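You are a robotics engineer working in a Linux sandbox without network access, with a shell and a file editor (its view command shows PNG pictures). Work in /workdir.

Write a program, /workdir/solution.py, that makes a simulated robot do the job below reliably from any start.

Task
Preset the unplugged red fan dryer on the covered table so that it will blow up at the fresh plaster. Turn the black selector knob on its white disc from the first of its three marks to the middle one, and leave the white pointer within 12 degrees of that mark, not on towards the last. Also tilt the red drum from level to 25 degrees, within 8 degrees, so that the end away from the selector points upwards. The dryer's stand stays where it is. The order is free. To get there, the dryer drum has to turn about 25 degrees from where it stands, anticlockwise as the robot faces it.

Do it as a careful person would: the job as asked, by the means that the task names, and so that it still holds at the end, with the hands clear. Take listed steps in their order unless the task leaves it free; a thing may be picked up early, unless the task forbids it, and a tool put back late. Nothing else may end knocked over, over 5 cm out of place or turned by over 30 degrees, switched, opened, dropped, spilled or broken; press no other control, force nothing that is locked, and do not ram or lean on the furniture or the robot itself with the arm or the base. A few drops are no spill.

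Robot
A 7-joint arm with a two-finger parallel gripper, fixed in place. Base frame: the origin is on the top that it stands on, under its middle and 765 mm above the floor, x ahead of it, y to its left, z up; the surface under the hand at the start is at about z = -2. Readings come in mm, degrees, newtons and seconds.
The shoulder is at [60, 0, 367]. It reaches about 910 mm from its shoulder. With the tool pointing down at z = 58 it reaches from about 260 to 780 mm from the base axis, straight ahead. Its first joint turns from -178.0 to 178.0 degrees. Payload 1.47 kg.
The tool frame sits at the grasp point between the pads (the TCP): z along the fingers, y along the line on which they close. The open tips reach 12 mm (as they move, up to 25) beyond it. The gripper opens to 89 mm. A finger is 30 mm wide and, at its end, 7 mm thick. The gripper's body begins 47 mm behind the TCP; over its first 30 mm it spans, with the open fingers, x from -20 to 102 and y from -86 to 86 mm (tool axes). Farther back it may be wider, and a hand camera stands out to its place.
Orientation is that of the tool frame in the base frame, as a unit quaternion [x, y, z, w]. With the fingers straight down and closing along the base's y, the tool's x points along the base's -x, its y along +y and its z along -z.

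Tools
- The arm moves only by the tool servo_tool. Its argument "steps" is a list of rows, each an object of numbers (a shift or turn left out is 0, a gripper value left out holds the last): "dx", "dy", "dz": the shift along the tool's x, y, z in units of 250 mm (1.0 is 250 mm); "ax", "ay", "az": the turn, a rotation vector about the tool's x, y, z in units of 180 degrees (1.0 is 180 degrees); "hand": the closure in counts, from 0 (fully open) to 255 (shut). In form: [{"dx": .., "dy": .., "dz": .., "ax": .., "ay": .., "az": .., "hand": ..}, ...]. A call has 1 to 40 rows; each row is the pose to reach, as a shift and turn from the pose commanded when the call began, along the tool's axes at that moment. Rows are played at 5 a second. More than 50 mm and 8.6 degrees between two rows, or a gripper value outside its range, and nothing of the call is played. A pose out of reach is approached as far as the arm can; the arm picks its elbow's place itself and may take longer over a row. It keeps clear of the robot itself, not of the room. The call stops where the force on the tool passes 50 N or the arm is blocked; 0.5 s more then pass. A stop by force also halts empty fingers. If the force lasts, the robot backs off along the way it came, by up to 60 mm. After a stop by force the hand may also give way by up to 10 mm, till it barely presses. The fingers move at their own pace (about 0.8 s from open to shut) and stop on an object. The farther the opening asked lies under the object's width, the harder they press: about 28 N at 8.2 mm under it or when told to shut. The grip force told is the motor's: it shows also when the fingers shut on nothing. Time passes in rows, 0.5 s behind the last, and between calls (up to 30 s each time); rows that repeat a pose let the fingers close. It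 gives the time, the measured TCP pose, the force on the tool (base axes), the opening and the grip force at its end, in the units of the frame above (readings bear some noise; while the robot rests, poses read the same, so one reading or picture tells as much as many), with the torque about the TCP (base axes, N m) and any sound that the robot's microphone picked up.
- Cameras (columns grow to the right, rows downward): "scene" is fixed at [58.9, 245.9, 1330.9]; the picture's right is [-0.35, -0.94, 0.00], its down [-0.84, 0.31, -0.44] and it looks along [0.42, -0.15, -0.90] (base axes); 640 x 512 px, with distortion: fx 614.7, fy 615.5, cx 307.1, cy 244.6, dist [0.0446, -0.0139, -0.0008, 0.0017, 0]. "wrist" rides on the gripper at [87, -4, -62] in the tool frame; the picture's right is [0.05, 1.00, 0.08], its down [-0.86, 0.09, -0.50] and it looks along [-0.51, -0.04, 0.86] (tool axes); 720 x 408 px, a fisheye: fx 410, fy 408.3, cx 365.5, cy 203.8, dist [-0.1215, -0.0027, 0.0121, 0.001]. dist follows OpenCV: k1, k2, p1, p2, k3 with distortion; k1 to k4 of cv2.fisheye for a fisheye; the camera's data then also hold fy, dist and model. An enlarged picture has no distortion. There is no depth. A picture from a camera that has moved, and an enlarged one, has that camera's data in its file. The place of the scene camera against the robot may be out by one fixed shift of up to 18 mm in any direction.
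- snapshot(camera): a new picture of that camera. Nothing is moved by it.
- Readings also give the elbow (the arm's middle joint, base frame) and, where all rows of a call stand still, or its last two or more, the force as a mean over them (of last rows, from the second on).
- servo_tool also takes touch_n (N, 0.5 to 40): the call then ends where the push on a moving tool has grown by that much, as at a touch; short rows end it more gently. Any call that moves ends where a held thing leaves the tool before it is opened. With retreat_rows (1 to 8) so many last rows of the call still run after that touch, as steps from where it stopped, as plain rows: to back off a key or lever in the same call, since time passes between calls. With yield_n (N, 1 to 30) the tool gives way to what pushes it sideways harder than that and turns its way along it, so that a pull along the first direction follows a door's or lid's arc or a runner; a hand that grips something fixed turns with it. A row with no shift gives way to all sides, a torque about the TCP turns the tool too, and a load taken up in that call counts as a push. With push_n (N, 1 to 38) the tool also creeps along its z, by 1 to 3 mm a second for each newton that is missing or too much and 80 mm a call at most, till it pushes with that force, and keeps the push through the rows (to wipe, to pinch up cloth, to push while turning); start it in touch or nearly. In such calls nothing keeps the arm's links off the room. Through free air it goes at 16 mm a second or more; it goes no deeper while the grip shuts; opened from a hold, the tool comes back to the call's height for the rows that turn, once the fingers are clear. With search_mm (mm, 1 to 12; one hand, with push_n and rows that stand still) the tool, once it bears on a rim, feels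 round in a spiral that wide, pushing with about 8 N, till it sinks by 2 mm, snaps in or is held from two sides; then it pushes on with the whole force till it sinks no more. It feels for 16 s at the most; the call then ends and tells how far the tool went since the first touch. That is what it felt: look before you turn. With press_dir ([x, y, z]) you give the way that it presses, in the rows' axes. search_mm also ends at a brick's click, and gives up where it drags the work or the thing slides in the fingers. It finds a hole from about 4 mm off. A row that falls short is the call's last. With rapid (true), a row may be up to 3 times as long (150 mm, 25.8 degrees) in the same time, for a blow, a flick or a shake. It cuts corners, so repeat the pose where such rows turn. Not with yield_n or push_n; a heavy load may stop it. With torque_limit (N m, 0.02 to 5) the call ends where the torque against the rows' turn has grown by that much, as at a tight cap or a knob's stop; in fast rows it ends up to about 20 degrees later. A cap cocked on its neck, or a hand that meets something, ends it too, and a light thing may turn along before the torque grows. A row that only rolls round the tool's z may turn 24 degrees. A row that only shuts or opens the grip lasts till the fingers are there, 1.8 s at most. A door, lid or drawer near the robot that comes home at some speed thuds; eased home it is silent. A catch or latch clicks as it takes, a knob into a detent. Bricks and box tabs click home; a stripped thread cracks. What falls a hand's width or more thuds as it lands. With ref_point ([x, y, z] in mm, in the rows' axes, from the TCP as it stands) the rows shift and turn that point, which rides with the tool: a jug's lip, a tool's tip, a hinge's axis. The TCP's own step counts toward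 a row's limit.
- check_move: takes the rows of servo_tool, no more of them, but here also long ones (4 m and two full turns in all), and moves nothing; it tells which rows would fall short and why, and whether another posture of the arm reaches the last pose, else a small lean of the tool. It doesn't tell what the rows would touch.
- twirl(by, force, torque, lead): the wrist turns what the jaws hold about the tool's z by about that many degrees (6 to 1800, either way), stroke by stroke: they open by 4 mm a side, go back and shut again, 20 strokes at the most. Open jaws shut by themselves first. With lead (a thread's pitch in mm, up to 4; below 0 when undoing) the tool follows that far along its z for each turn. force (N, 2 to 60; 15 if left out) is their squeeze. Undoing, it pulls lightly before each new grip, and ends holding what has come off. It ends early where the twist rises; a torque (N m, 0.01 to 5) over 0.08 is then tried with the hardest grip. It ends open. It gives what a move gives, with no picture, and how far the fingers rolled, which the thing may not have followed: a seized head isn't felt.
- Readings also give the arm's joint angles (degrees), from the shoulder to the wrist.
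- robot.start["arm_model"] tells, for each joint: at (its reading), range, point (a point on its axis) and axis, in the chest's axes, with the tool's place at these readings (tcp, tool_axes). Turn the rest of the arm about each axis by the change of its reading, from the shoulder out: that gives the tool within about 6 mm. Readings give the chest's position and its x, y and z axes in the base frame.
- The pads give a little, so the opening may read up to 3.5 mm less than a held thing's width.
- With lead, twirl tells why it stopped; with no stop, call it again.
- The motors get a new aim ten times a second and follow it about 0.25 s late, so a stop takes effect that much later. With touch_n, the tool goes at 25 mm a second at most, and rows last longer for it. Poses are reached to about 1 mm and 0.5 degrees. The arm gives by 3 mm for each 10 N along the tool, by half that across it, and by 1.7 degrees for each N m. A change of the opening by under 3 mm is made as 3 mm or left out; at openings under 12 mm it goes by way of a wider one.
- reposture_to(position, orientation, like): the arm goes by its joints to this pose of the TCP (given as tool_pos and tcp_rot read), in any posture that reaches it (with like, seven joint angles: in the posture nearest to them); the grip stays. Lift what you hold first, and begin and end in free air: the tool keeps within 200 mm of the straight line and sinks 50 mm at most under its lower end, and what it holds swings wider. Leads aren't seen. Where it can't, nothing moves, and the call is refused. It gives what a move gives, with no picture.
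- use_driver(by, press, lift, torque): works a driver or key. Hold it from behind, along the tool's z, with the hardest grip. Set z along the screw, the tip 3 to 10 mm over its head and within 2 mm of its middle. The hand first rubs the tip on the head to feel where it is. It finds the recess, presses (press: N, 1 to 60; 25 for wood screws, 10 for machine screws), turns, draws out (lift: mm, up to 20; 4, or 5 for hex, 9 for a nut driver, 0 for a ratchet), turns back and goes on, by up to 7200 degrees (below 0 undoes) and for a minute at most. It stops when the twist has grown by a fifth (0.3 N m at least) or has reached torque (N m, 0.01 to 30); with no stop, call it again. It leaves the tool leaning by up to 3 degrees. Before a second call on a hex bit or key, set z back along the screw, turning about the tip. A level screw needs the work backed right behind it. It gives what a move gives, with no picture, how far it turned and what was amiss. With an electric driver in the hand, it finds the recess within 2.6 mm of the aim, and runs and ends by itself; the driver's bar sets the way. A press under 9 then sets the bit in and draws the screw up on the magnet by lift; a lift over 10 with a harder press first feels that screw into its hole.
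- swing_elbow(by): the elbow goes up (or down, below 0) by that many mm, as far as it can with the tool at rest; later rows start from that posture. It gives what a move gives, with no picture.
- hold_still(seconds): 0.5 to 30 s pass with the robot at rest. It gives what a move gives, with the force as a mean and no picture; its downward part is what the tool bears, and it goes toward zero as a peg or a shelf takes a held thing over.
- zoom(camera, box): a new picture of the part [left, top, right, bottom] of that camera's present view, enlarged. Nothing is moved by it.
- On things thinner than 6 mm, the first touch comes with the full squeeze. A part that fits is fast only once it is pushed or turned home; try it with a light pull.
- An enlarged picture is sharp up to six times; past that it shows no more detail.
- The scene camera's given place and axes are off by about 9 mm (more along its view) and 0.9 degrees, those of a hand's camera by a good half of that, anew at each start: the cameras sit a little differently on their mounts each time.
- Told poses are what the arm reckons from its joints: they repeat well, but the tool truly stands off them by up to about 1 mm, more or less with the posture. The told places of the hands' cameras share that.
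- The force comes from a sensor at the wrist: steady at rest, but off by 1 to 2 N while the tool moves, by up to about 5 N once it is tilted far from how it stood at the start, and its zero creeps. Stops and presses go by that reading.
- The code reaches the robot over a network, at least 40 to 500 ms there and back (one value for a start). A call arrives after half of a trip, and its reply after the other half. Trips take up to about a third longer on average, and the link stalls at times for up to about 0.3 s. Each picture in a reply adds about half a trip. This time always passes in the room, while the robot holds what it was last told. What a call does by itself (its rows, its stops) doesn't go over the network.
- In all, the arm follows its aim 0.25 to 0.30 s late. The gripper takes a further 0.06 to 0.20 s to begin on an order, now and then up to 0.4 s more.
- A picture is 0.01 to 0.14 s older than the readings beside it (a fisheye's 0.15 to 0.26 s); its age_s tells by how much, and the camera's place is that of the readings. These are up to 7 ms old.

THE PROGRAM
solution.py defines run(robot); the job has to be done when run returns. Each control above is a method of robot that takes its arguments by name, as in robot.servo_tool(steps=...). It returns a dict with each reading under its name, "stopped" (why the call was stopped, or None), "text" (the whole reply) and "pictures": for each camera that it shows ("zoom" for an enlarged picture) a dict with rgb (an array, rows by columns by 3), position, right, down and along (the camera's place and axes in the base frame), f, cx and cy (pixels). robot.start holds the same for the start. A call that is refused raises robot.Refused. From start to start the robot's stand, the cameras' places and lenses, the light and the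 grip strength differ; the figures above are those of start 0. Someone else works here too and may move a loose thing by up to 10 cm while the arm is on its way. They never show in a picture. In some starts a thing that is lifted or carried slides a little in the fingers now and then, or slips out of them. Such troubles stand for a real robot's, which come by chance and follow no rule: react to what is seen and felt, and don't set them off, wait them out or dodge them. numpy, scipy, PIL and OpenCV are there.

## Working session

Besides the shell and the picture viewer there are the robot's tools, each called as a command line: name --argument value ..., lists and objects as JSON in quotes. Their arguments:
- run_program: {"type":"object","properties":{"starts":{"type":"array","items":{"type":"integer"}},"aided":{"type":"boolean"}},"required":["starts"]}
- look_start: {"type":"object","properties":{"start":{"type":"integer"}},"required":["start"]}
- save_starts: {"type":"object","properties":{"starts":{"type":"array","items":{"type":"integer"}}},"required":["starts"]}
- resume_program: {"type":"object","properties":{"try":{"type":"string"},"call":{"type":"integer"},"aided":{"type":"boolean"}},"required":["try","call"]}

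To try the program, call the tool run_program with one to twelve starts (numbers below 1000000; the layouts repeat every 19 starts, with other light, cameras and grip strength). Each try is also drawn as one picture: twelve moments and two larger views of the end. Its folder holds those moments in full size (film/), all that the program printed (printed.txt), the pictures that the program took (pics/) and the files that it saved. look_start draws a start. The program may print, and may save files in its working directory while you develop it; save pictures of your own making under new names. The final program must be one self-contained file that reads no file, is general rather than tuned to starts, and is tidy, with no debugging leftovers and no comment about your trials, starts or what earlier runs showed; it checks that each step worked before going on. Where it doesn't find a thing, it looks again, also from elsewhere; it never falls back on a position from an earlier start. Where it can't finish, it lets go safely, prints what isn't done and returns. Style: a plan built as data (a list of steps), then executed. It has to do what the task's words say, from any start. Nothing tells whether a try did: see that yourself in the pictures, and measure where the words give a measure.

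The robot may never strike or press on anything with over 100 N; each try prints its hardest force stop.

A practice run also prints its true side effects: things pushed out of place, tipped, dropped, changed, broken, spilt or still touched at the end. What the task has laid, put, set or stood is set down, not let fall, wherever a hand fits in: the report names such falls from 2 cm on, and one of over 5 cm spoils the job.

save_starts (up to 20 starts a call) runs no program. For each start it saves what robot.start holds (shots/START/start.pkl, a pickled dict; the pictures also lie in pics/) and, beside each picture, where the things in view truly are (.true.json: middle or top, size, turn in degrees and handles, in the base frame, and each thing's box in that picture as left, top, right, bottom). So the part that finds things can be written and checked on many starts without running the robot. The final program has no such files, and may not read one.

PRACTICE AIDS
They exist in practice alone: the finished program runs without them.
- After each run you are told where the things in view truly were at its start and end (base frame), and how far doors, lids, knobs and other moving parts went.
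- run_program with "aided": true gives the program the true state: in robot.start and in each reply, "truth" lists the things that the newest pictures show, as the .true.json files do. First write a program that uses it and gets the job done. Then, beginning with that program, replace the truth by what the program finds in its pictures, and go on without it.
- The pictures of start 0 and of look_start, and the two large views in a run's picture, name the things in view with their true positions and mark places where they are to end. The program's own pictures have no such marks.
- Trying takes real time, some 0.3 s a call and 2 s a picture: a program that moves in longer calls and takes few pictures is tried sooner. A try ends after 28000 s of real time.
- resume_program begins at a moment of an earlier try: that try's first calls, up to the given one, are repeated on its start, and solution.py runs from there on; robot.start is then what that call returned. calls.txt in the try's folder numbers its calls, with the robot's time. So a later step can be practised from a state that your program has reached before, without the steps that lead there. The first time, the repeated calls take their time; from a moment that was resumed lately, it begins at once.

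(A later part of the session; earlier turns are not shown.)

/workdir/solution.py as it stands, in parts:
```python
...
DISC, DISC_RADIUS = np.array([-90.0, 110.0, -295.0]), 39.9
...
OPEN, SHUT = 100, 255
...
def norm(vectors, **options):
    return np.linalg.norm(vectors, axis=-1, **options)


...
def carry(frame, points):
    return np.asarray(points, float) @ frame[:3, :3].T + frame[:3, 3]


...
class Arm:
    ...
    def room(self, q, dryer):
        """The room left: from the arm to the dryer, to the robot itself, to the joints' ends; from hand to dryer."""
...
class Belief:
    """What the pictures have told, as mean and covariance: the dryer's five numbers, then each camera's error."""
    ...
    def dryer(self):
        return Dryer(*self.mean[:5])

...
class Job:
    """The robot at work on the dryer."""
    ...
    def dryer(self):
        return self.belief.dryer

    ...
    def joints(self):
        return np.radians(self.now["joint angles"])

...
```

View /workdir/runs/019_start53/film.png

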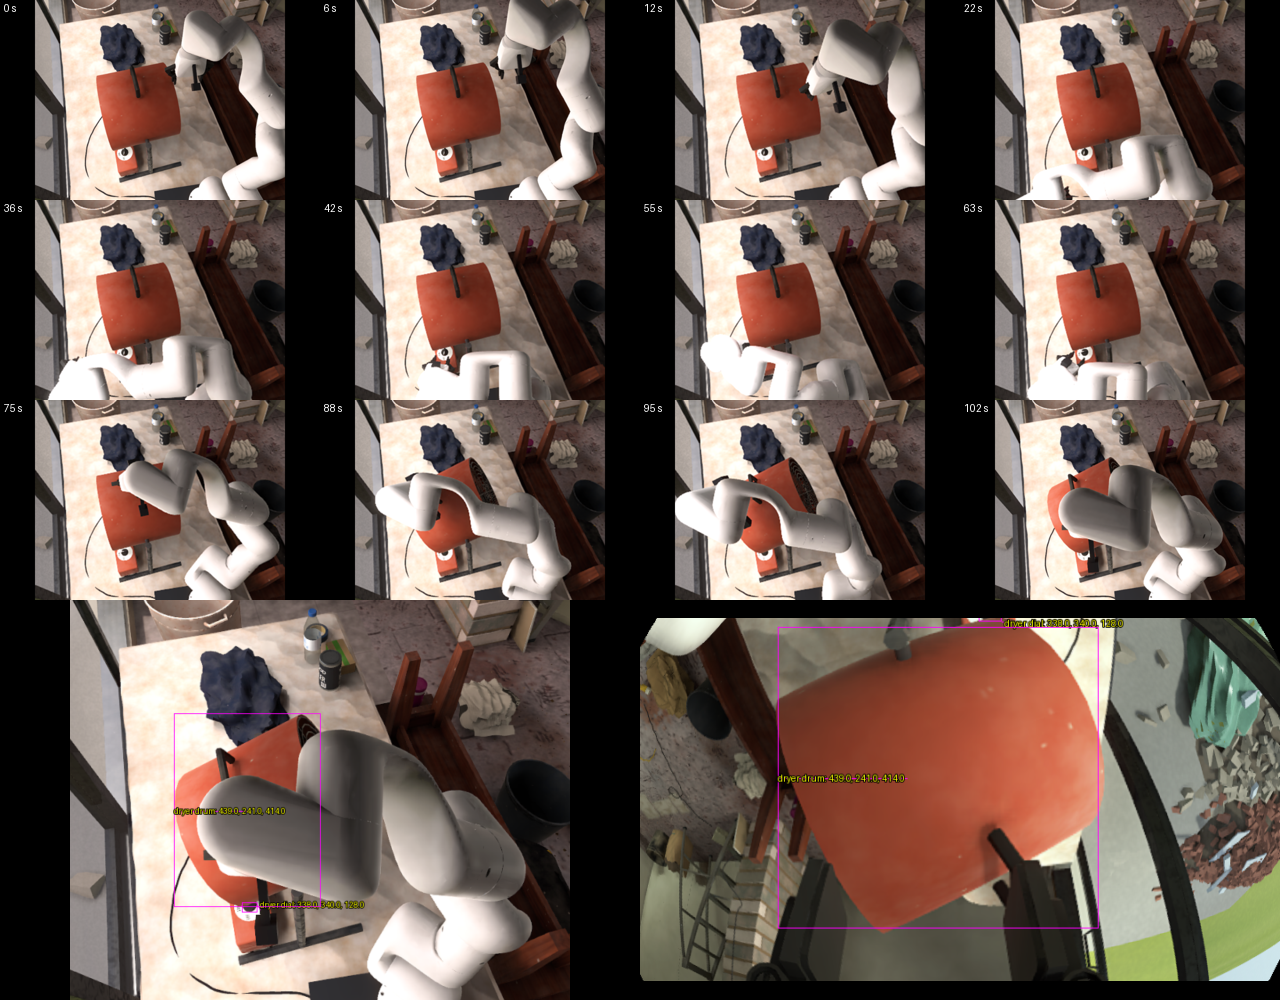

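```bash
cd /workdir; cp solution.py dev/final.py; cat > dev/spy.py <<'E'


_run = run
def run(robot):
    import signal, time; signal.alarm(1200)
    np.set_printoptions(suppress=True, precision=1, linewidth=200)
    L = dict(share=[], room=[], hop=[], F=[], disc=[]); best = []
    fit, learn, note, hop, fing = Belief.fit, Belief.learn, Job.note, Job.hop, Job.set_fingers
    def fit2(s, p, o, z):
        r = fit(s, p, o, z); best.append(r[0]); return r
    def learn2(s, p, o):
        best.clear(); r = learn(s, p, o); L['share'].append('%s%d' % (o.__name__[1], 100 * max(best))); return r
    def note2(s, r):
        s.now = r
        if s.belief: L['room'].append(s.arm.room(s.joints[None], s.dryer)[0, :3])
        L['F'].append((r['gripper_width'] < 30, norm(r['ft_force']))); note(s, r)
    def hop2(s, q):
        m = s.arm.self_margin; r = hop(s, q)
        if not r: L['hop'].append(('refused' if s.arm.self_margin != m else 'astray', s.now['time'], s.arm.room(q[None], s.dryer)[0].round().tolist(), np.degrees(q).round().tolist()))
        return r
    def fing2(s, c):
        fing(s, c)
        if c == SHUT: L['disc'].append((carry(s.dryer.stand, DISC + 9.6 * Z).round(1).tolist() if s.now['gripper_width'] < 12 else '', s.now['gripper_width'], round(float(norm(s.now['ft_force'])), 1)))
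    Belief.fit, Belief.learn, Job.note, Job.hop, Job.set_fingers = fit2, learn2, note2, hop2, fing2
    if 'twist' in globals(): twist(robot)
    _run(robot)
    print(*L['share'], '| room', np.min(L['room'], 0), 'F open/shut', [round(float(max([f for g, f in L['F'] if g == k] + [0])), 1) for k in (0, 1)], L['disc'], L['hop'], 'cpu', round(time.process_time()))
E
cat dev/final.py dev/spy.py > solution.py
```

```text
(no output)
```

run_program --starts '[95,96,97,98,99,100,101,102,103,104]'

```text
start 95: the program ran to its end; ended at 91 s after 49 calls; force stops 0; side effects: none; picture: runs/020_start95/film.png
truly, at the start (base frame, mm): dryer dial middle [376.0, 264.0, 133.0], turned to 0.0 degrees (shut 0.0, open 140.0); dryer drum middle [467.0, 155.0, 419.0], turned to 0.0 degrees (shut 0.0, open 40.0)
truly, at the end (base frame, mm): dryer dial middle [376.0, 264.0, 133.0], turned to 69.0 degrees (shut 0.0, open 140.0); dryer drum middle [467.0, 155.0, 419.0], turned to 25.5 degrees (shut 0.0, open 40.0)
truly, parts that move: dryer dial turns from 0 (shut) to 140 (open) degrees: 0 at the start, 0 to 69 on the way, 69 at the end; dryer drum turns from 0 (shut) to 40 (open) degrees: 0 at the start, 0 to 25.5 on the way, 25.5 at the end; dryer fan turns from 0 (shut) to 360 (open) degrees: -0 at the start, -0 to -0 on the way, -0 at the end
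The pointer is 0.7 degrees from the middle mark.
The drum is tilted by 25.6 degrees.
Done: the selector is on its middle mark, the drum is tilted up and the hand is clear.
r94 r89 r87 i95 i95 i77 i95 r91 r93 | room [23.  46.6 67. ] F open/shut [1.0, 9.9] [([377.5, 265.3, 130.9], 9.4, 1.3), ('', 15.6, 1.8)] [] cpu 7

start 96: the program ran to its end; ended at 82 s after 52 calls; force stops 0; side effects: none; picture: runs/020_start96/film.png
truly, at the start (base frame, mm): dryer dial middle [462.0, -98.0, 132.0], turned to 0.0 degrees (shut 0.0, open 140.0); dryer drum middle [437.0, -237.0, 417.0], turned to 0.0 degrees (shut 0.0, open 40.0); dryer fan middle [445.0, -231.0, 417.0], turned to -0.0 degrees (shut 0.0, open 360.0)
truly, at the end (base frame, mm): dryer dial middle [462.0, -98.0, 132.0], turned to 68.8 degrees (shut 0.0, open 140.0); dryer drum middle [437.0, -237.0, 417.0], turned to 24.9 degrees (shut 0.0, open 40.0)
truly, parts that move: dryer dial turns from 0 (shut) to 140 (open) degrees: 0 at the start, 0 to 68.8 on the way, 68.8 at the end; dryer drum turns from 0 (shut) to 40 (open) degrees: 0 at the start, 0 to 24.9 on the way, 24.9 at the end; dryer fan turns from 0 (shut) to 360 (open) degrees: -0 at the start, -0 to -0 on the way, 0 at the end
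The pointer is 1.0 degrees from the middle mark.
The drum is tilted by 25.0 degrees.
Done: the selector is on its middle mark, the drum is tilted up and the hand is clear.
r80 r82 r87 i95 i96 i81 i95 r92 r89 | room [40.4 42.5 44.8] F open/shut [0.5, 10.4] [([462.0, -97.6, 130.8], 9.0, 0.3), ('', 15.7, 1.2)] [] cpu 7

start 97: the program ran to its end; ended at 108 s after 59 calls; force stops 0; side effects: none; picture: runs/020_start97/film.png
truly, at the start (base frame, mm): dryer dial middle [393.0, 295.0, 128.0], turned to 0.0 degrees (shut 0.0, open 140.0); dryer drum middle [496.0, 197.0, 413.0], turned to 0.0 degrees (shut 0.0, open 40.0)
truly, at the end (base frame, mm): dryer dial middle [393.0, 295.0, 128.0], turned to 70.2 degrees (shut 0.0, open 140.0); dryer drum middle [496.0, 197.0, 413.0], turned to 25.1 degrees (shut 0.0, open 40.0)
truly, parts that move: dryer dial turns from 0 (shut) to 140 (open) degrees: 0 at the start, 0 to 70.3 on the way, 70.2 at the end; dryer drum turns from 0 (shut) to 40 (open) degrees: 0 at the start, 0 to 25.1 on the way, 25.1 at the end; dryer fan turns from 0 (shut) to 360 (open) degrees: -0 at the start, -0 to -0 on the way, -0 at the end
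The pointer is 0.1 degrees from the middle mark.
The drum is tilted by 25.1 degrees.
Done: the selector is on its middle mark, the drum is tilted up and the hand is clear.
r96 r84 r88 i95 i95 i81 i96 r85 r90 | room [24.8 39.7 38. ] F open/shut [1.0, 13.0] [([393.8, 294.5, 126.2], 9.1, 2.1), ('', 15.7, 2.5)] [] cpu 8

start 98: the program ran to its end; ended at 88 s after 52 calls; force stops 0; side effects: none; picture: runs/020_start98/film.png
truly, at the start (base frame, mm): dryer dial middle [407.0, 359.0, 127.0], turned to 0.0 degrees (shut 0.0, open 140.0); dryer drum middle [499.0, 251.0, 412.0], turned to 0.0 degrees (shut 0.0, open 40.0)
truly, at the end (base frame, mm): dryer dial middle [407.0, 359.0, 127.0], turned to 69.1 degrees (shut 0.0, open 140.0); dryer drum middle [499.0, 251.0, 412.0], turned to 24.3 degrees (shut 0.0, open 40.0)
truly, parts that move: dryer dial turns from 0 (shut) to 140 (open) degrees: 0 at the start, 0 to 69.1 on the way, 69.1 at the end; dryer drum turns from 0 (shut) to 40 (open) degrees: 0 at the start, 0 to 24.3 on the way, 24.3 at the end; dryer fan turns from 0 (shut) to 360 (open) degrees: -0 at the start, -0 to -0 on the way, 0 at the end
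The pointer is 0.4 degrees from the middle mark.
The drum is tilted by 24.5 degrees.
Done: the selector is on its middle mark, the drum is tilted up and the hand is clear.
r85 r79 r89 i95 i95 i82 i96 r90 r89 | room [34.9 35.  65.3] F open/shut [0.7, 9.2] [([407.1, 357.8, 125.7], 9.2, 1.7), ('', 15.5, 3.3)] [] cpu 7

start 99: the program ran to its end; ended at 99 s after 60 calls; force stops 0; side effects: none; picture: runs/020_start99/film.png
truly, at the start (base frame, mm): dryer dial middle [383.0, 412.0, 132.0], turned to 0.0 degrees (shut 0.0, open 140.0); dryer drum middle [485.0, 314.0, 417.0], turned to 0.0 degrees (shut 0.0, open 40.0)
truly, at the end (base frame, mm): dryer dial middle [383.0, 412.0, 132.0], turned to 69.7 degrees (shut 0.0, open 140.0); dryer drum middle [485.0, 314.0, 417.0], turned to 24.6 degrees (shut 0.0, open 40.0); dryer fan middle [484.0, 323.0, 412.0], turned to 0.0 degrees (shut 0.0, open 360.0)
truly, parts that move: dryer dial turns from 0 (shut) to 140 (open) degrees: 0 at the start, 0 to 69.7 on the way, 69.7 at the end; dryer drum turns from 0 (shut) to 40 (open) degrees: 0 at the start, 0 to 24.6 on the way, 24.6 at the end; dryer fan turns from 0 (shut) to 360 (open) degrees: -0 at the start, -0 to -0 on the way, 0 at the end
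The pointer is 0.5 degrees from the middle mark.
The drum is tilted by 24.7 degrees.
Done: the selector is on its middle mark, the drum is tilted up and the hand is clear.
r93 r74 r91 i95 i95 i78 i95 r91 r95 | room [28.7 32.4 58.5] F open/shut [1.3, 11.3] [([382.9, 411.1, 131.9], 9.4, 2.5), ('', 15.5, 2.3)] [] cpu 7

start 100: the program ran to its end; ended at 84 s after 50 calls; force stops 0; side effects: none; picture: runs/020_start100/film.png
truly, at the start (base frame, mm): dryer dial middle [396.0, 267.0, 126.0], turned to 0.0 degrees (shut 0.0, open 140.0); dryer drum middle [482.0, 154.0, 411.0], turned to 0.0 degrees (shut 0.0, open 40.0)
truly, at the end (base frame, mm): dryer dial middle [396.0, 267.0, 126.0], turned to 70.1 degrees (shut 0.0, open 140.0); dryer drum middle [482.0, 154.0, 411.0], turned to 24.8 degrees (shut 0.0, open 40.0)
truly, parts that move: dryer dial turns from 0 (shut) to 140 (open) degrees: 0 at the start, 0 to 70.1 on the way, 70.1 at the end; dryer drum turns from 0 (shut) to 40 (open) degrees: 0 at the start, 0 to 24.8 on the way, 24.8 at the end; dryer fan turns from 0 (shut) to 360 (open) degrees: -0 at the start, -0 to -0 on the way, 0 at the end
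The pointer is 0.1 degrees from the middle mark.
The drum is tilted by 24.6 degrees.
Done: the selector is on its middle mark, the drum is tilted up and the hand is clear.
r96 r87 r82 i95 i96 i82 i96 r93 r94 | room [27.5 43.8 71.7] F open/shut [3.4, 6.7] [([396.5, 266.4, 123.3], 8.7, 4.4), ('', 15.7, 2.2)] [] cpu 7

start 101: the program ran to its end; ended at 91 s after 50 calls; force stops 0; side effects: none; picture: runs/020_start101/film.png
truly, at the start (base frame, mm): dryer dial middle [458.0, 166.0, 133.0], turned to 0.0 degrees (shut 0.0, open 140.0); dryer drum middle [537.0, 47.0, 418.0], turned to 0.0 degrees (shut 0.0, open 40.0)
truly, at the end (base frame, mm): dryer dial middle [458.0, 166.0, 133.0], turned to 69.1 degrees (shut 0.0, open 140.0); dryer drum middle [537.0, 47.0, 418.0], turned to 25.2 degrees (shut 0.0, open 40.0)
truly, parts that move: dryer dial turns from 0 (shut) to 140 (open) degrees: 0 at the start, 0 to 69.1 on the way, 69.1 at the end; dryer drum turns from 0 (shut) to 40 (open) degrees: 0 at the start, 0 to 25.2 on the way, 25.2 at the end; dryer fan turns from 0 (shut) to 360 (open) degrees: -0 at the start, -0 to -0 on the way, -0 at the end
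The pointer is 0.7 degrees from the middle mark.
The drum is tilted by 25.4 degrees.
Done: the selector is on its middle mark, the drum is tilted up and the hand is clear.
r97 r84 r87 i95 i95 i76 i95 r93 r94 | room [27.8 54.8 54.8] F open/shut [2.5, 13.5] [([459.2, 166.3, 131.6], 8.8, 4.1), ('', 15.5, 2.5)] [] cpu 7

start 102: the program ran to its end; ended at 106 s after 58 calls; force stops 0; side effects: none; picture: runs/020_start102/film.png
truly, at the start (base frame, mm): dryer dial middle [548.0, -18.0, 132.0], turned to 0.0 degrees (shut 0.0, open 140.0); dryer drum middle [525.0, -158.0, 417.0], turned to 0.0 degrees (shut 0.0, open 40.0)
truly, at the end (base frame, mm): dryer dial middle [548.0, -18.0, 132.0], turned to 69.1 degrees (shut 0.0, open 140.0); dryer drum middle [526.0, -158.0, 417.0], turned to 25.1 degrees (shut 0.0, open 40.0)
truly, parts that move: dryer dial turns from 0 (shut) to 140 (open) degrees: 0 at the start, 0 to 69.1 on the way, 69.1 at the end; dryer drum turns from 0 (shut) to 40 (open) degrees: 0 at the start, 0 to 25.1 on the way, 25.1 at the end; dryer fan turns from 0 (shut) to 360 (open) degrees: -0 at the start, -0 to -0 on the way, -0 at the end
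The pointer is 0.7 degrees from the middle mark.
The drum is tilted by 25.1 degrees.
Done: the selector is on its middle mark, the drum is tilted up and the hand is clear.
r85 r85 r87 i95 i95 i76 i96 r94 r92 | room [41.5 16.6 63.5] F open/shut [2.1, 8.7] [([548.7, -18.7, 130.8], 8.8, 2.5), ('', 15.6, 1.8)] [] cpu 7

start 103: the program ran to its end; ended at 110 s after 60 calls; force stops 0; side effects: none; picture: runs/020_start103/film.png
truly, at the start (base frame, mm): dryer dial middle [403.0, 225.0, 129.0], turned to 0.0 degrees (shut 0.0, open 140.0); dryer drum middle [486.0, 110.0, 414.0], turned to 0.0 degrees (shut 0.0, open 40.0)
truly, at the end (base frame, mm): dryer dial middle [403.0, 225.0, 129.0], turned to 69.5 degrees (shut 0.0, open 140.0); dryer drum middle [486.0, 111.0, 414.0], turned to 24.9 degrees (shut 0.0, open 40.0)
truly, parts that move: dryer dial turns from 0 (shut) to 140 (open) degrees: 0 at the start, 0 to 69.5 on the way, 69.5 at the end; dryer drum turns from 0 (shut) to 40 (open) degrees: 0 at the start, 0 to 24.9 on the way, 24.9 at the end; dryer fan turns from 0 (shut) to 360 (open) degrees: -0 at the start, -0 to -0 on the way, 0 at the end
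The pointer is 1.1 degrees from the middle mark.
The drum is tilted by 24.9 degrees.
Done: the selector is on its middle mark, the drum is tilted up and the hand is clear.
r96 r89 r90 i96 i95 i78 i96 r93 r94 | room [27.  41.7 44.2] F open/shut [0.7, 14.9] [([403.3, 225.0, 127.4], 9.2, 0.2), ('', 15.6, 1.8)] [] cpu 8

start 104: the program ran to its end; ended at 120 s after 74 calls; force stops 0; side effects: none; picture: runs/020_start104/film.png
truly, at the start (base frame, mm): dryer dial middle [312.0, 430.0, 126.0], turned to 0.0 degrees (shut 0.0, open 140.0); dryer drum middle [412.0, 328.0, 411.0], turned to 0.0 degrees (shut 0.0, open 40.0); dryer fan middle [411.0, 338.0, 411.0], turned to 0.0 degrees (shut 0.0, open 360.0)
truly, at the end (base frame, mm): dryer dial middle [312.0, 430.0, 126.0], turned to 69.3 degrees (shut 0.0, open 140.0); dryer drum middle [412.0, 328.0, 411.0], turned to 25.2 degrees (shut 0.0, open 40.0)
truly, parts that move: dryer dial turns from 0 (shut) to 140 (open) degrees: 0 at the start, 0 to 69.3 on the way, 69.3 at the end; dryer drum turns from 0 (shut) to 40 (open) degrees: 0 at the start, 0 to 25.2 on the way, 25.2 at the end; dryer fan turns from 0 (shut) to 360 (open) degrees: 0 at the start, 0 to 0 on the way, -0 at the end
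The pointer is 0.8 degrees from the middle mark.
The drum is tilted by 25.3 degrees.
Done: the selector is on its middle mark, the drum is tilted up and the hand is clear.
r97 r84 r90 i95 i96 i82 i95 r91 r94 | room [16.7 15.9 42.8] F open/shut [1.1, 8.2] [([312.9, 430.3, 124.9], 8.7, 1.4), ('', 15.6, 1.0)] [] cpu 9
```

```bash
cd /workdir && ls && ls dev && wc -l dev/final.py solution.py && cat dev/spy.py
```

```text
dev
pics
runs
shots
solution.py
start0
a.png
arm0.py
arm1.py
coarse.pkl
core.py
final.py
fit.py
k10.py
k11.py
k2.py
k3.py
k4.py
k5.py
k6.py
k7.py
k8.py
k9.py
kin.py
lib.py
m1.py
m2.py
m3.py
m4.py
m5.py
mont.py
o1.py
o2.py
scenes0.png
scenes1.png
show.py
show2.py
spy.py
t1.py
t2.py
t3.py
v1.py
v2.py
v3.py
v4.py
v5.py
vis.py
wrists.png
  736 dev/final.py
  763 solution.py
 1499 total


_run = run
def run(robot):
    import signal, time; signal.alarm(1200)
    np.set_printoptions(suppress=True, precision=1, linewidth=200)
    L = dict(share=[], room=[], hop=[], F=[], disc=[]); best = []
    fit, learn, note, hop, fing = Belief.fit, Belief.learn, Job.note, Job.hop, Job.set_fingers
    def fit2(s, p, o, z):
        r = fit(s, p, o, z); best.append(r[0]); return r
    def learn2(s, p, o):
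        best.clear(); r = learn(s, p, o); L['share'].append('%s%d' % (o.__name__[1], 100 * max(best))); return r
    def note2(s, r):
        s.now = r
        if s.belief: L['room'].append(s.arm.room(s.joints[None], s.dryer)[0, :3])
        L['F'].append((r['gripper_width'] < 30, norm(r['ft_force']))); note(s, r)
    def hop2(s, q):
        m = s.arm.self_margin; r = hop(s, q)
        if not r: L['hop'].append(('refused' if s.arm.self_margin != m else 'astray', s.now['time'], s.arm.room(q[None], s.dryer)[0].round().tolist(), np.degrees(q).round().tolist()))
        return r
    def fing2(s, c):
        fing(s, c)
        if c == SHUT: L['disc'].append((carry(s.dryer.stand, DISC + 9.6 * Z).round(1).tolist() if s.now['gripper_width'] < 12 else '', s.now['gripper_width'], round(float(norm(s.now['ft_force'])), 1)))
    Belief.fit, Belief.learn, Job.note, Job.hop, Job.set_fingers = fit2, learn2, note2, hop2, fing2
    if 'twist' in globals(): twist(robot)
    _run(robot)
    print(*L['share'], '| room', np.min(L['room'], 0), 'F open/shut', [round(float(max([f for g, f in L['F'] if g == k] + [0])), 1) for k in (0, 1)], L['disc'], L['hop'], 'cpu', round(time.process_time()))
```

```bash
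cd /workdir && sed -n 1,400p dev/final.py
```

```text
"""Presets a fan dryer: the selector on its middle mark, the drum tilted up by 25 degrees.

Lengths are in mm and angles in degrees, but for joint angles (radians). Poses are 4 x 4 matrices.
The stand's frame lies in the middle of the drum: x along the tilt axis, y towards the selector, z up.
"""
from collections import namedtuple

import cv2
import numpy as np
from scipy import ndimage
from scipy.linalg import block_diag
from scipy.spatial.transform import Rotation

X, Y, Z = np.eye(3)

# The goal. A step counts as done within half of what the task allows.
TILT_GOAL, TILT_SLACK, POINTER_SLACK = 25.0, 4.0, 6.0

# The dryer's shape, in the stand's frame.
PIVOT_HEIGHT = 415.0
DRUM_RADIUS, DRUM_HALF_LENGTH = 159.5, 140.5
HANDLE, HANDLE_WIDTH = np.array([0.0, 0.0, 200.0]), 16.0
BOX, BOX_HALF = np.array([0.0, 110.0, -346.0]), np.array([180.0, 50.0, 50.0])
DISC, DISC_RADIUS = np.array([-90.0, 110.0, -295.0]), 39.9
RIDGE_HEIGHT, RIDGE_WIDTH = 27.0, 9.0

# The robot's shape as capsules (end, end, radius). The links are measured from the shoulder with all
# joints at zero and listed by the joint that carries them; the hand is in the tool frame.
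LINKS = [
    [((0, 0, 0), (0, 90, 0), 48)],
    [((0, 95, 0), (0, 85, 115), 42), ((0, 85, 115), (0, 0, 115), 46), ((0, 0, 115), (0, 0, 220), 48)],
    [((0, 0, 220), (52, 0, 293), 46), ((52, 0, 293), (52, -80, 293), 45)],
    [((52, -82, 293), (-25, -75, 370), 40), ((-25, -75, 370), (-25, 0, 370), 44), ((-25, 0, 370), (-25, 0, 500), 45)],
    [((-25, -10, 495), (-25, -66, 570), 30), ((-25, -66, 570), (-25, -62, 635), 30)],
    [((-25, -55, 635), (-25, 0, 635), 42), ((-25, 0, 635), (-101, 0, 630), 42), ((-101, 0, 630), (-101, 0, 730), 42)],
]
HAND = [
    ((0, 0, -150), (0, 0, -120), 38), ((0, -30, -110), (0, 30, -110), 28), ((0, -35, -68), (0, 35, -68), 22),
    ((35, 0, -125), (90, 0, -70), 8), ((90, 0, -61), (93, 0, -68), 15), ((-45, -15, -115), (-45, 15, -115), 20),
    ((0, -33, 5), (0, -58, -50), 17), ((0, 33, 5), (0, 58, -50), 17),
]
FINGER_CORNER, HAND_CAMERA = np.array([15.0, 0.0, 25.0]), np.array([90.0, 0.0, -62.0])
OPEN, SHUT = 100, 255

# How far a camera may stand from its told pose (shift, turn): as mounted, and from picture to picture.
MOUNT_DOUBT = {"scene": (15, 15, 13, 0.7, 0.7, 0.6), "wrist": (3.5, 3.5, 6, 0.35, 0.35, 0.3)}
PICTURE_DOUBT = (0.6, 0.6, 0.6, 0.06, 0.06, 0.06)

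# Places for the hand's camera (azimuth, elevation, distance); the later ones of a list are spares.
DRUM_VIEWS = [(200, 40, 490), (180, 40, 480), (215, 35, 500)]
TILTED_DRUM_VIEWS = [(170, 45, 470), (180, 40, 480), (200, 40, 490)]
DISC_FRONT_VIEWS = [(150, 40, 420), (165, 35, 380)]
DISC_SIDE_VIEWS = [(120, 45, 380), (135, 42, 400)]


class Trouble(Exception):
    """Something didn't go as it should."""


class NoWay(Trouble):
    """The arm can't get to a place."""


class Lost(Trouble):
    """The dryer isn't where it was taken to be."""


# ---------------------------------------------------------------- geometry

def norm(vectors, **options):
    return np.linalg.norm(vectors, axis=-1, **options)


def turn(axis, degrees):
    return Rotation.from_rotvec(np.radians(degrees) * np.asarray(axis, float)).as_matrix()


def pose(position=(0, 0, 0), rotation=np.eye(3)):
    matrix = np.eye(4)
    matrix[:3, :3], matrix[:3, 3] = rotation, position
    return matrix


def swing(point, axis, degrees):
    """A turn about an axis through a point."""
    rotation = turn(axis, degrees)
    return pose(point - rotation @ point, rotation)


def carry(frame, points):
    return np.asarray(points, float) @ frame[:3, :3].T + frame[:3, 3]


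def within(frame, points):
    """The points' x, y and z in that frame."""
    return np.moveaxis(carry(np.linalg.inv(frame), points), -1, 0)


def gap(a, b):
    """The shift and the rotation vector from pose a to pose b, in a's axes."""
    step = np.linalg.inv(a) @ b
    return step[:3, 3], Rotation.from_matrix(step[:3, :3]).as_rotvec(degrees=True)


def span(a, b, step):
    """Values from a to b, both included, no farther apart than step."""
    return np.linspace(a, b, int(np.max(np.abs(b - a)) / step) + 2)


def line(a, b):
    shift, spin = gap(a, b)
    count = int(max(norm(shift) / 8, norm(spin) / 6)) + 1
    return [a @ pose(shift * k / count, turn(spin, k / count)) for k in range(1, count + 1)]


def outside(*excess):
    """The distance to a box or cylinder, from how far a point lies beyond each of its faces."""
    excess = np.stack(excess, -1)
    return norm(np.maximum(excess, 0)) + np.minimum(excess.max(-1), 0)


def azimuth_of(x, y):
    return (np.degrees(np.arctan2(y, x)) + 90) % 360 - 90


def leaning(azimuth, lean):
    """A tool that points down, with its wrist leaning towards the azimuth and its camera on that side."""
    return turn(Z, azimuth) @ turn(Y, lean) @ turn(X, 180)


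class Dryer:
    """The dryer at one place, heading and tilt."""

    def __init__(self, x, y, z, heading, tilt):
        self.tilt = tilt
        self.stand = pose((x, y, z), turn(Z, heading))
        self.drum = self.drum_at(tilt)

    def drum_at(self, tilt):
        return self.stand @ pose(rotation=turn(-X, tilt))

    def distance(self, points):
        """How far points are from the dryer, the table and the edge of the space that the job needs."""
        x, y, z = within(self.stand, points)
        posts = outside(np.hypot(abs(x) - 186, y) - 12, z - 20)
        box = outside(*(abs(value - middle) - half for value, middle, half in zip((x, y, z), BOX, BOX_HALF)))
        surroundings = np.minimum(z + 395, 850 - np.hypot(x, y))
        x, y, z = within(self.drum, points)
        drum = outside(np.hypot(x, z) - DRUM_RADIUS, abs(y) - DRUM_HALF_LENGTH)
        handle = outside(abs(x) - 65, abs(y) - 9, abs(z - 180) - 30)
        return np.min([posts, box, surroundings, drum, handle], 0)

    def view(self, point, azimuth, elevation, distance):
        """The tool pose from which the hand's camera looks at a point of the stand."""
        rotation = leaning(azimuth, 62 - elevation)
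        eye = point + turn(Z, azimuth) @ turn(Y, -elevation) @ X * distance
        return self.stand @ pose(eye - rotation @ HAND_CAMERA, rotation)

    def knob_grip(self, azimuth, back=0.0):
        """The hand reaches in under the drum and takes the knob's ridge just above its round base."""
        rotation = leaning(azimuth, 50)
        corner = DISC + turn(Z, azimuth) @ (6 + 0.87 * back, 0, 15 + 0.5 * back)
        return self.stand @ pose(corner - rotation @ FINGER_CORNER, rotation)

    def handle_grip(self, tilt, back=0.0):
        return self.drum_at(tilt) @ pose(HANDLE, leaning(180, 35)) @ pose(-(4 + back) * Z)


# ---------------------------------------------------------------- postures and routes

class Arm:
    """The arm's kinematics and its shape as balls. Joint angles q come as one row for each posture."""

    def __init__(self, start, rng):
        model, chest = start["arm_model"], np.array(start["chest position"])
        self.rng = rng
        self.self_margin = 20.0
        self.at = np.radians(model["at"])
        self.low, self.high = np.radians(model["range"]).T
        # The wrist is never flipped, and neither it nor the elbow folds back on the arm.
        self.low[5], self.high[5], self.high[3] = np.radians([-10, 155, 172])
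        self.points = model["point"] + chest
        self.axes = model["axis"] / norm(model["axis"], keepdims=True)
        self.tool = pose(model["tcp"] + chest, Rotation.from_matrix(np.transpose(model["tool_axes"])).as_matrix())
        frames = [np.linalg.inv(link) @ pose(self.points[0]) for link in self.links(np.zeros((1, 7)))[0, :6]]
        balls = [(joint, centre, radius)
                 for joint, (frame, capsules) in enumerate(zip(frames + [self.tool], LINKS + [HAND]))
                 for a, b, radius in capsules
                 for centre in carry(frame, span(np.array(a), np.array(b), 0.7 * radius))]
        self.owners, self.centres, self.radii = map(np.array, zip(*balls))

    def links(self, q):
        frame, frames = np.eye(4), []
        for point, axis, angles in zip(self.points, self.axes, (q - self.at).T):
            step = np.tile(np.eye(4), (len(q), 1, 1))
            step[:, :3, :3] = Rotation.from_rotvec(np.outer(angles, axis)).as_matrix()
            step[:, :3, 3] = point - step[:, :3, :3] @ point
            frame = frame @ step
            frames.append(frame)
        return np.stack(frames, 1)

    def balls(self, q):
        links = self.links(q)[:, self.owners]
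        return np.einsum("nkij,kj->nki", links[..., :3, :3], self.centres) + links[..., :3, 3]

    def solve(self, target, q, rounds):
        """The postures nearest to q that bring the tool to the target, and which of them get there."""
        for _ in range(rounds):
            links = self.links(q)
            tool = links[:, 6] @ self.tool
            axes = np.einsum("nkij,kj->nki", links[..., :3, :3], self.axes)
            points = np.einsum("nkij,kj->nki", links[..., :3, :3], self.points) + links[..., :3, 3]
            slope = np.concatenate([np.cross(axes, tool[:, None, :3, 3] - points) / 300, axes], -1)
            spin = Rotation.from_matrix(target[:3, :3] @ tool[:, :3, :3].swapaxes(1, 2)).as_rotvec()
            miss = np.c_[(target[:3, 3] - tool[:, :3, 3]) / 300, spin]
            step = (slope @ np.linalg.solve(slope.swapaxes(1, 2) @ slope + 1e-3 * np.eye(6), miss[..., None]))[..., 0]
            q = np.clip(q + step / np.maximum(1, abs(step).max(1, keepdims=True) / 0.4), self.low, self.high)
        return q, norm(miss) < 2e-3

    def room(self, q, dryer):
        """The room left: from the arm to the dryer, to the robot itself, to the joints' ends; from hand to dryer."""
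        balls, hand = self.balls(q), self.owners == 6
        x, y, z = np.moveaxis(balls, -1, 0)
        mast = np.minimum(outside(np.hypot(x + 105, y - 170) - 25, z - 880), norm(balls - (-65, 170, 836)) - 70)
        column = np.where(self.owners >= 4, outside(np.hypot(x - 60, y) - 60, z - 410), np.inf)
        own = np.minimum(mast, column) - self.radii - self.self_margin
        ends = 2.5 * np.degrees(np.minimum(q - self.low, self.high - q))
        work = dryer.distance(balls) - self.radii
        return np.stack([part.min(1) for part in (work[:, ~hand], own, ends, work[:, hand])], 1)

    def room_along(self, path, q, dryer):
        """The least room that the arm, without the hand, has while the tool follows a path from q."""
        least = np.full((len(q), 3), np.inf)
        for target in path:
            q, there = self.solve(target, q, 8)
            least = np.where(there[:, None], np.minimum(least, self.room(q, dryer)[:, :3]), -1000)
        return least

    def posture_for(self, path, now, dryer):
        """A posture at the path's first pose that has room all along it and isn't far from the present one."""
        seeds = np.vstack([now, self.rng.uniform(self.low, self.high, (400, 7))])
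        for _ in range(3):
            q, there = self.solve(path[0], seeds, 40)
            if not there.any():
                raise NoWay("the place is out of reach")
            q = q[there]
            best = q[np.argsort(np.exp((52 - self.room_along(path, q, dryer)) / 12).sum(1) + norm(q - now))[:10]]
            seeds = np.vstack([best, np.repeat(best, 15, 0) + self.rng.normal(0, 0.15, (15 * len(best), 7))])
        return best[0]

    def route(self, start, goal, dryer, margin):
        """Postures from start to goal with free lines between them: two random trees, joined and cut short."""
        ends = np.array([start, goal])
        room_at_ends = self.room(ends, dryer)

        def free(a, b):
            q = span(a, b, 0.04)
            near_ends = (room_at_ends - 4 + 25 * norm(q[:, None] - ends, keepdims=True)).min(1)
            return (self.room(q, dryer) >= np.minimum(near_ends, (margin, 40, 30, margin))).all()

        def shortened(way):
            if len(way) <= 2:
                return way
            skip = next(k for k in range(len(way) - 1, 0, -1) if k == 1 or free(way[0], way[k]))
            return way[:1] + shortened(way[skip:])

        if free(start, goal):
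            return [start, goal]
        trees = [[[start]], [[goal]]]
        for k in range(6000):
            growing, other = trees[k % 2], trees[1 - k % 2]
            aim = start + self.rng.uniform() * (goal - start) + self.rng.normal(0, min(0.15 + k / 2000, 1), 7)
            branch = min(growing, key=lambda b: norm(b[-1] - aim))
            tip = branch[-1] + (aim - branch[-1]) / max(1, norm(aim - branch[-1]) / 0.5)
            if free(branch[-1], tip):
                growing.append(branch + [tip])
                partner = min(other, key=lambda b: norm(b[-1] - tip))
                if free(tip, partner[-1]):
                    way = growing[-1] + partner[::-1]
                    return shortened(way[::-1] if k % 2 else way)
        raise NoWay("there is no free way for the arm")


# ---------------------------------------------------------------- seeing

class Picture:
    """A picture with its camera, and the robot's balls that may stand in its view."""

    def __init__(self, data, camera, balls, radii):
        self.camera = camera
        self.position = np.array(data["position"], float)
        self.axes = np.array([data["right"], data["down"], data["along"]], float)
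        self.error = np.zeros(6)
        self.focal = np.array([data["f"], data.get("fy", data["f"])], float)
        self.centre = np.array([data["cx"], data["cy"]], float)
        self.fisheye = data.get("model") == "fisheye"
        self.dist = np.array(data.get("dist", np.zeros(5)), float)
        self.size = np.array(data["rgb"].shape[1::-1])
        apart = norm(balls - self.position) > radii + 30
        self.to_balls, self.radii = balls[apart] - self.position, radii[apart]
        rgb = cv2.GaussianBlur(data["rgb"].astype(np.float32), (0, 0), 0.8)
        self.whiteness, self.brightness = rgb.min(-1), rgb.max(-1)
        self.chroma = rgb[..., 0] - rgb[..., 1:].max(-1)
        self.redness = self.chroma / (rgb[..., 0] + 30)

    def project(self, points, error):
        """Where points fall in the picture, if the camera is shifted and turned by that error."""
        x, y, z = np.moveaxis((points - self.position) @ self.axes.T @ turn(error[3:], 1) - error[:3], -1, 0)
        k = self.dist
        if self.fisheye:
            off = np.hypot(x, y) + 1e-9
            angle = np.minimum(np.arctan2(off, z), 1.5)
            scale = angle * np.polyval([*k[::-1], 1], angle**2) / off
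            u, v = x * scale, y * scale
        else:
            x, y = np.clip(np.array([x, y]) / np.maximum(z, 1), -1.5, 1.5)
            square = x * x + y * y
            scale = np.polyval([k[4], k[1], k[0], 1], square)
            u = x * scale + 2 * k[2] * x * y + k[3] * (square + 2 * x * x)
            v = y * scale + 2 * k[3] * x * y + k[2] * (square + 2 * y * y)
        return np.stack([u, v], -1) * self.focal + self.centre

    def rays(self, pixels):
        lens = cv2.fisheye if self.fisheye else cv2
        flat = lens.undistortPoints(((pixels - self.centre) / self.focal)[:, None], np.eye(3), self.dist)[:, 0]
        return np.c_[flat, np.ones(len(flat))] @ self.axes

    def holds(self, pixels):
        return ((pixels >= 0) & (pixels <= self.size - 1)).all(-1)

    def meets_robot(self, rays):
        distances = norm(self.to_balls)
        grazing = np.sqrt(distances**2 - (self.radii + 0.02 * distances) ** 2)
        return (rays / norm(rays, keepdims=True) @ self.to_balls.T > grazing).any(1)

    def red_edges(self, pixels, normals, reach):
        """How far along each normal red ends most sharply, and whether it ends there at all."""
        steps = np.arange(-int(reach.max()) - 5, int(reach.max()) + 5.1, 0.5)
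        probes = pixels[:, None] + steps[:, None] * normals[:, None]
        before, at, after = np.s_[..., :-16], np.s_[..., 8:-8], np.s_[..., 16:]
        redness, held = sample(self.redness, probes), self.holds(probes)
        fall = -ndimage.gaussian_filter1d(sample(self.chroma, probes), 2, order=1)[at]
        fall *= ((fall == ndimage.maximum_filter1d(fall, 9)) & (abs(steps[at]) <= reach[:, None])
                 & held[before] & held[after] & (redness[before] > np.maximum(0.22, redness[after] + 0.12)))
        return steps[at][fall.argmax(1)], fall.max(1) > 1


def sample(image, pixels):
    return cv2.remap(image, pixels.astype(np.float32), None, cv2.INTER_LINEAR)


def red_parts(eye, rays):
    """How red the dryer should look along rays in the stand's frame: mantle and box fully, the grilles a little."""
    a = rays[:, 0] ** 2 + rays[:, 2] ** 2
    b = rays[:, 0] * eye[0] + rays[:, 2] * eye[2]
    square = b * b - a * (eye[0] ** 2 + eye[2] ** 2 - DRUM_RADIUS**2)
    enters, leaves = (eye[1] + rays[:, 1] * (sign * np.sqrt(abs(square)) - b) / a for sign in (-1, 1))
    tube = (square > 0) & (b < 0)
    middle, half = (BOX - eye) / rays, BOX_HALF / abs(rays)
    return np.select([tube & (abs(enters) < DRUM_HALF_LENGTH), tube & (leaves * np.sign(enters) < DRUM_HALF_LENGTH),
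                      np.maximum(middle - half, 0).max(1) < (middle + half).min(1)], [1, 0.3, 1])


def search_dryer(pictures, rng):
    """The x, y and heading, anywhere in the arm's reach, that best explain the red in the pictures."""
    votes = []
    for picture in pictures:
        columns, rows = np.mgrid[5:picture.size[0]:10, 5:picture.size[1]:10].reshape(2, -1)
        rays = picture.rays(np.c_[columns, rows])
        vote = np.select([picture.redness[rows, columns] > 0.27, picture.meets_robot(rays)], [1, 0], -1)
        votes.append((picture.position, rays, vote * np.where(picture.brightness[rows, columns] > 75, 1, 0.25)))

    def score(x, y, heading):
        axes = turn(Z, heading)
        return sum(vote @ red_parts((eye - (x, y, PIVOT_HEIGHT)) @ axes, rays @ axes) for eye, rays, vote in votes)

    guesses = np.array([(x, y, np.degrees(np.arctan2(y, x)) + aside)
                        for x in range(-100, 801, 60) for y in range(-780, 781, 60) if 300 < np.hypot(x, y) < 800
                        for aside in range(-60, 61, 30)])
    for spread in (1, 0.6, 0.35, 0.2, 0.1, 0):
        best = guesses[np.argsort([-score(*guess) for guess in guesses])[:8]]
        guesses = np.vstack([best, np.repeat(best, 20, 0) + rng.normal(0, spread, (160, 3)) * (35, 35, 15)])
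    return best[0]


def drum_outline(dryer, eye):
    """The edge of the mantle as seen from the eye. Like the disc's, it runs with the red on the same side."""
    x, _, z = within(dryer.drum, eye)
    side, end = np.linspace(-1, 1, 40, endpoint=False), np.ones(40)
    angles = np.arctan2(z, x) + np.arccos(min(1, DRUM_RADIUS / np.hypot(x, z))) * np.r_[side, end, -side, -end]
    along = DRUM_HALF_LENGTH * np.r_[-end, side, end, -side]
    return "drum", np.c_[DRUM_RADIUS * np.cos(angles), along, DRUM_RADIUS * np.sin(angles)]


def disc_outline(dryer, eye):
    angles = np.radians(np.arange(0, 360, 4))
    return "stand", DISC + DISC_RADIUS * (np.outer(np.cos(angles), X) + np.outer(np.sin(angles), Y))


class Belief:
```

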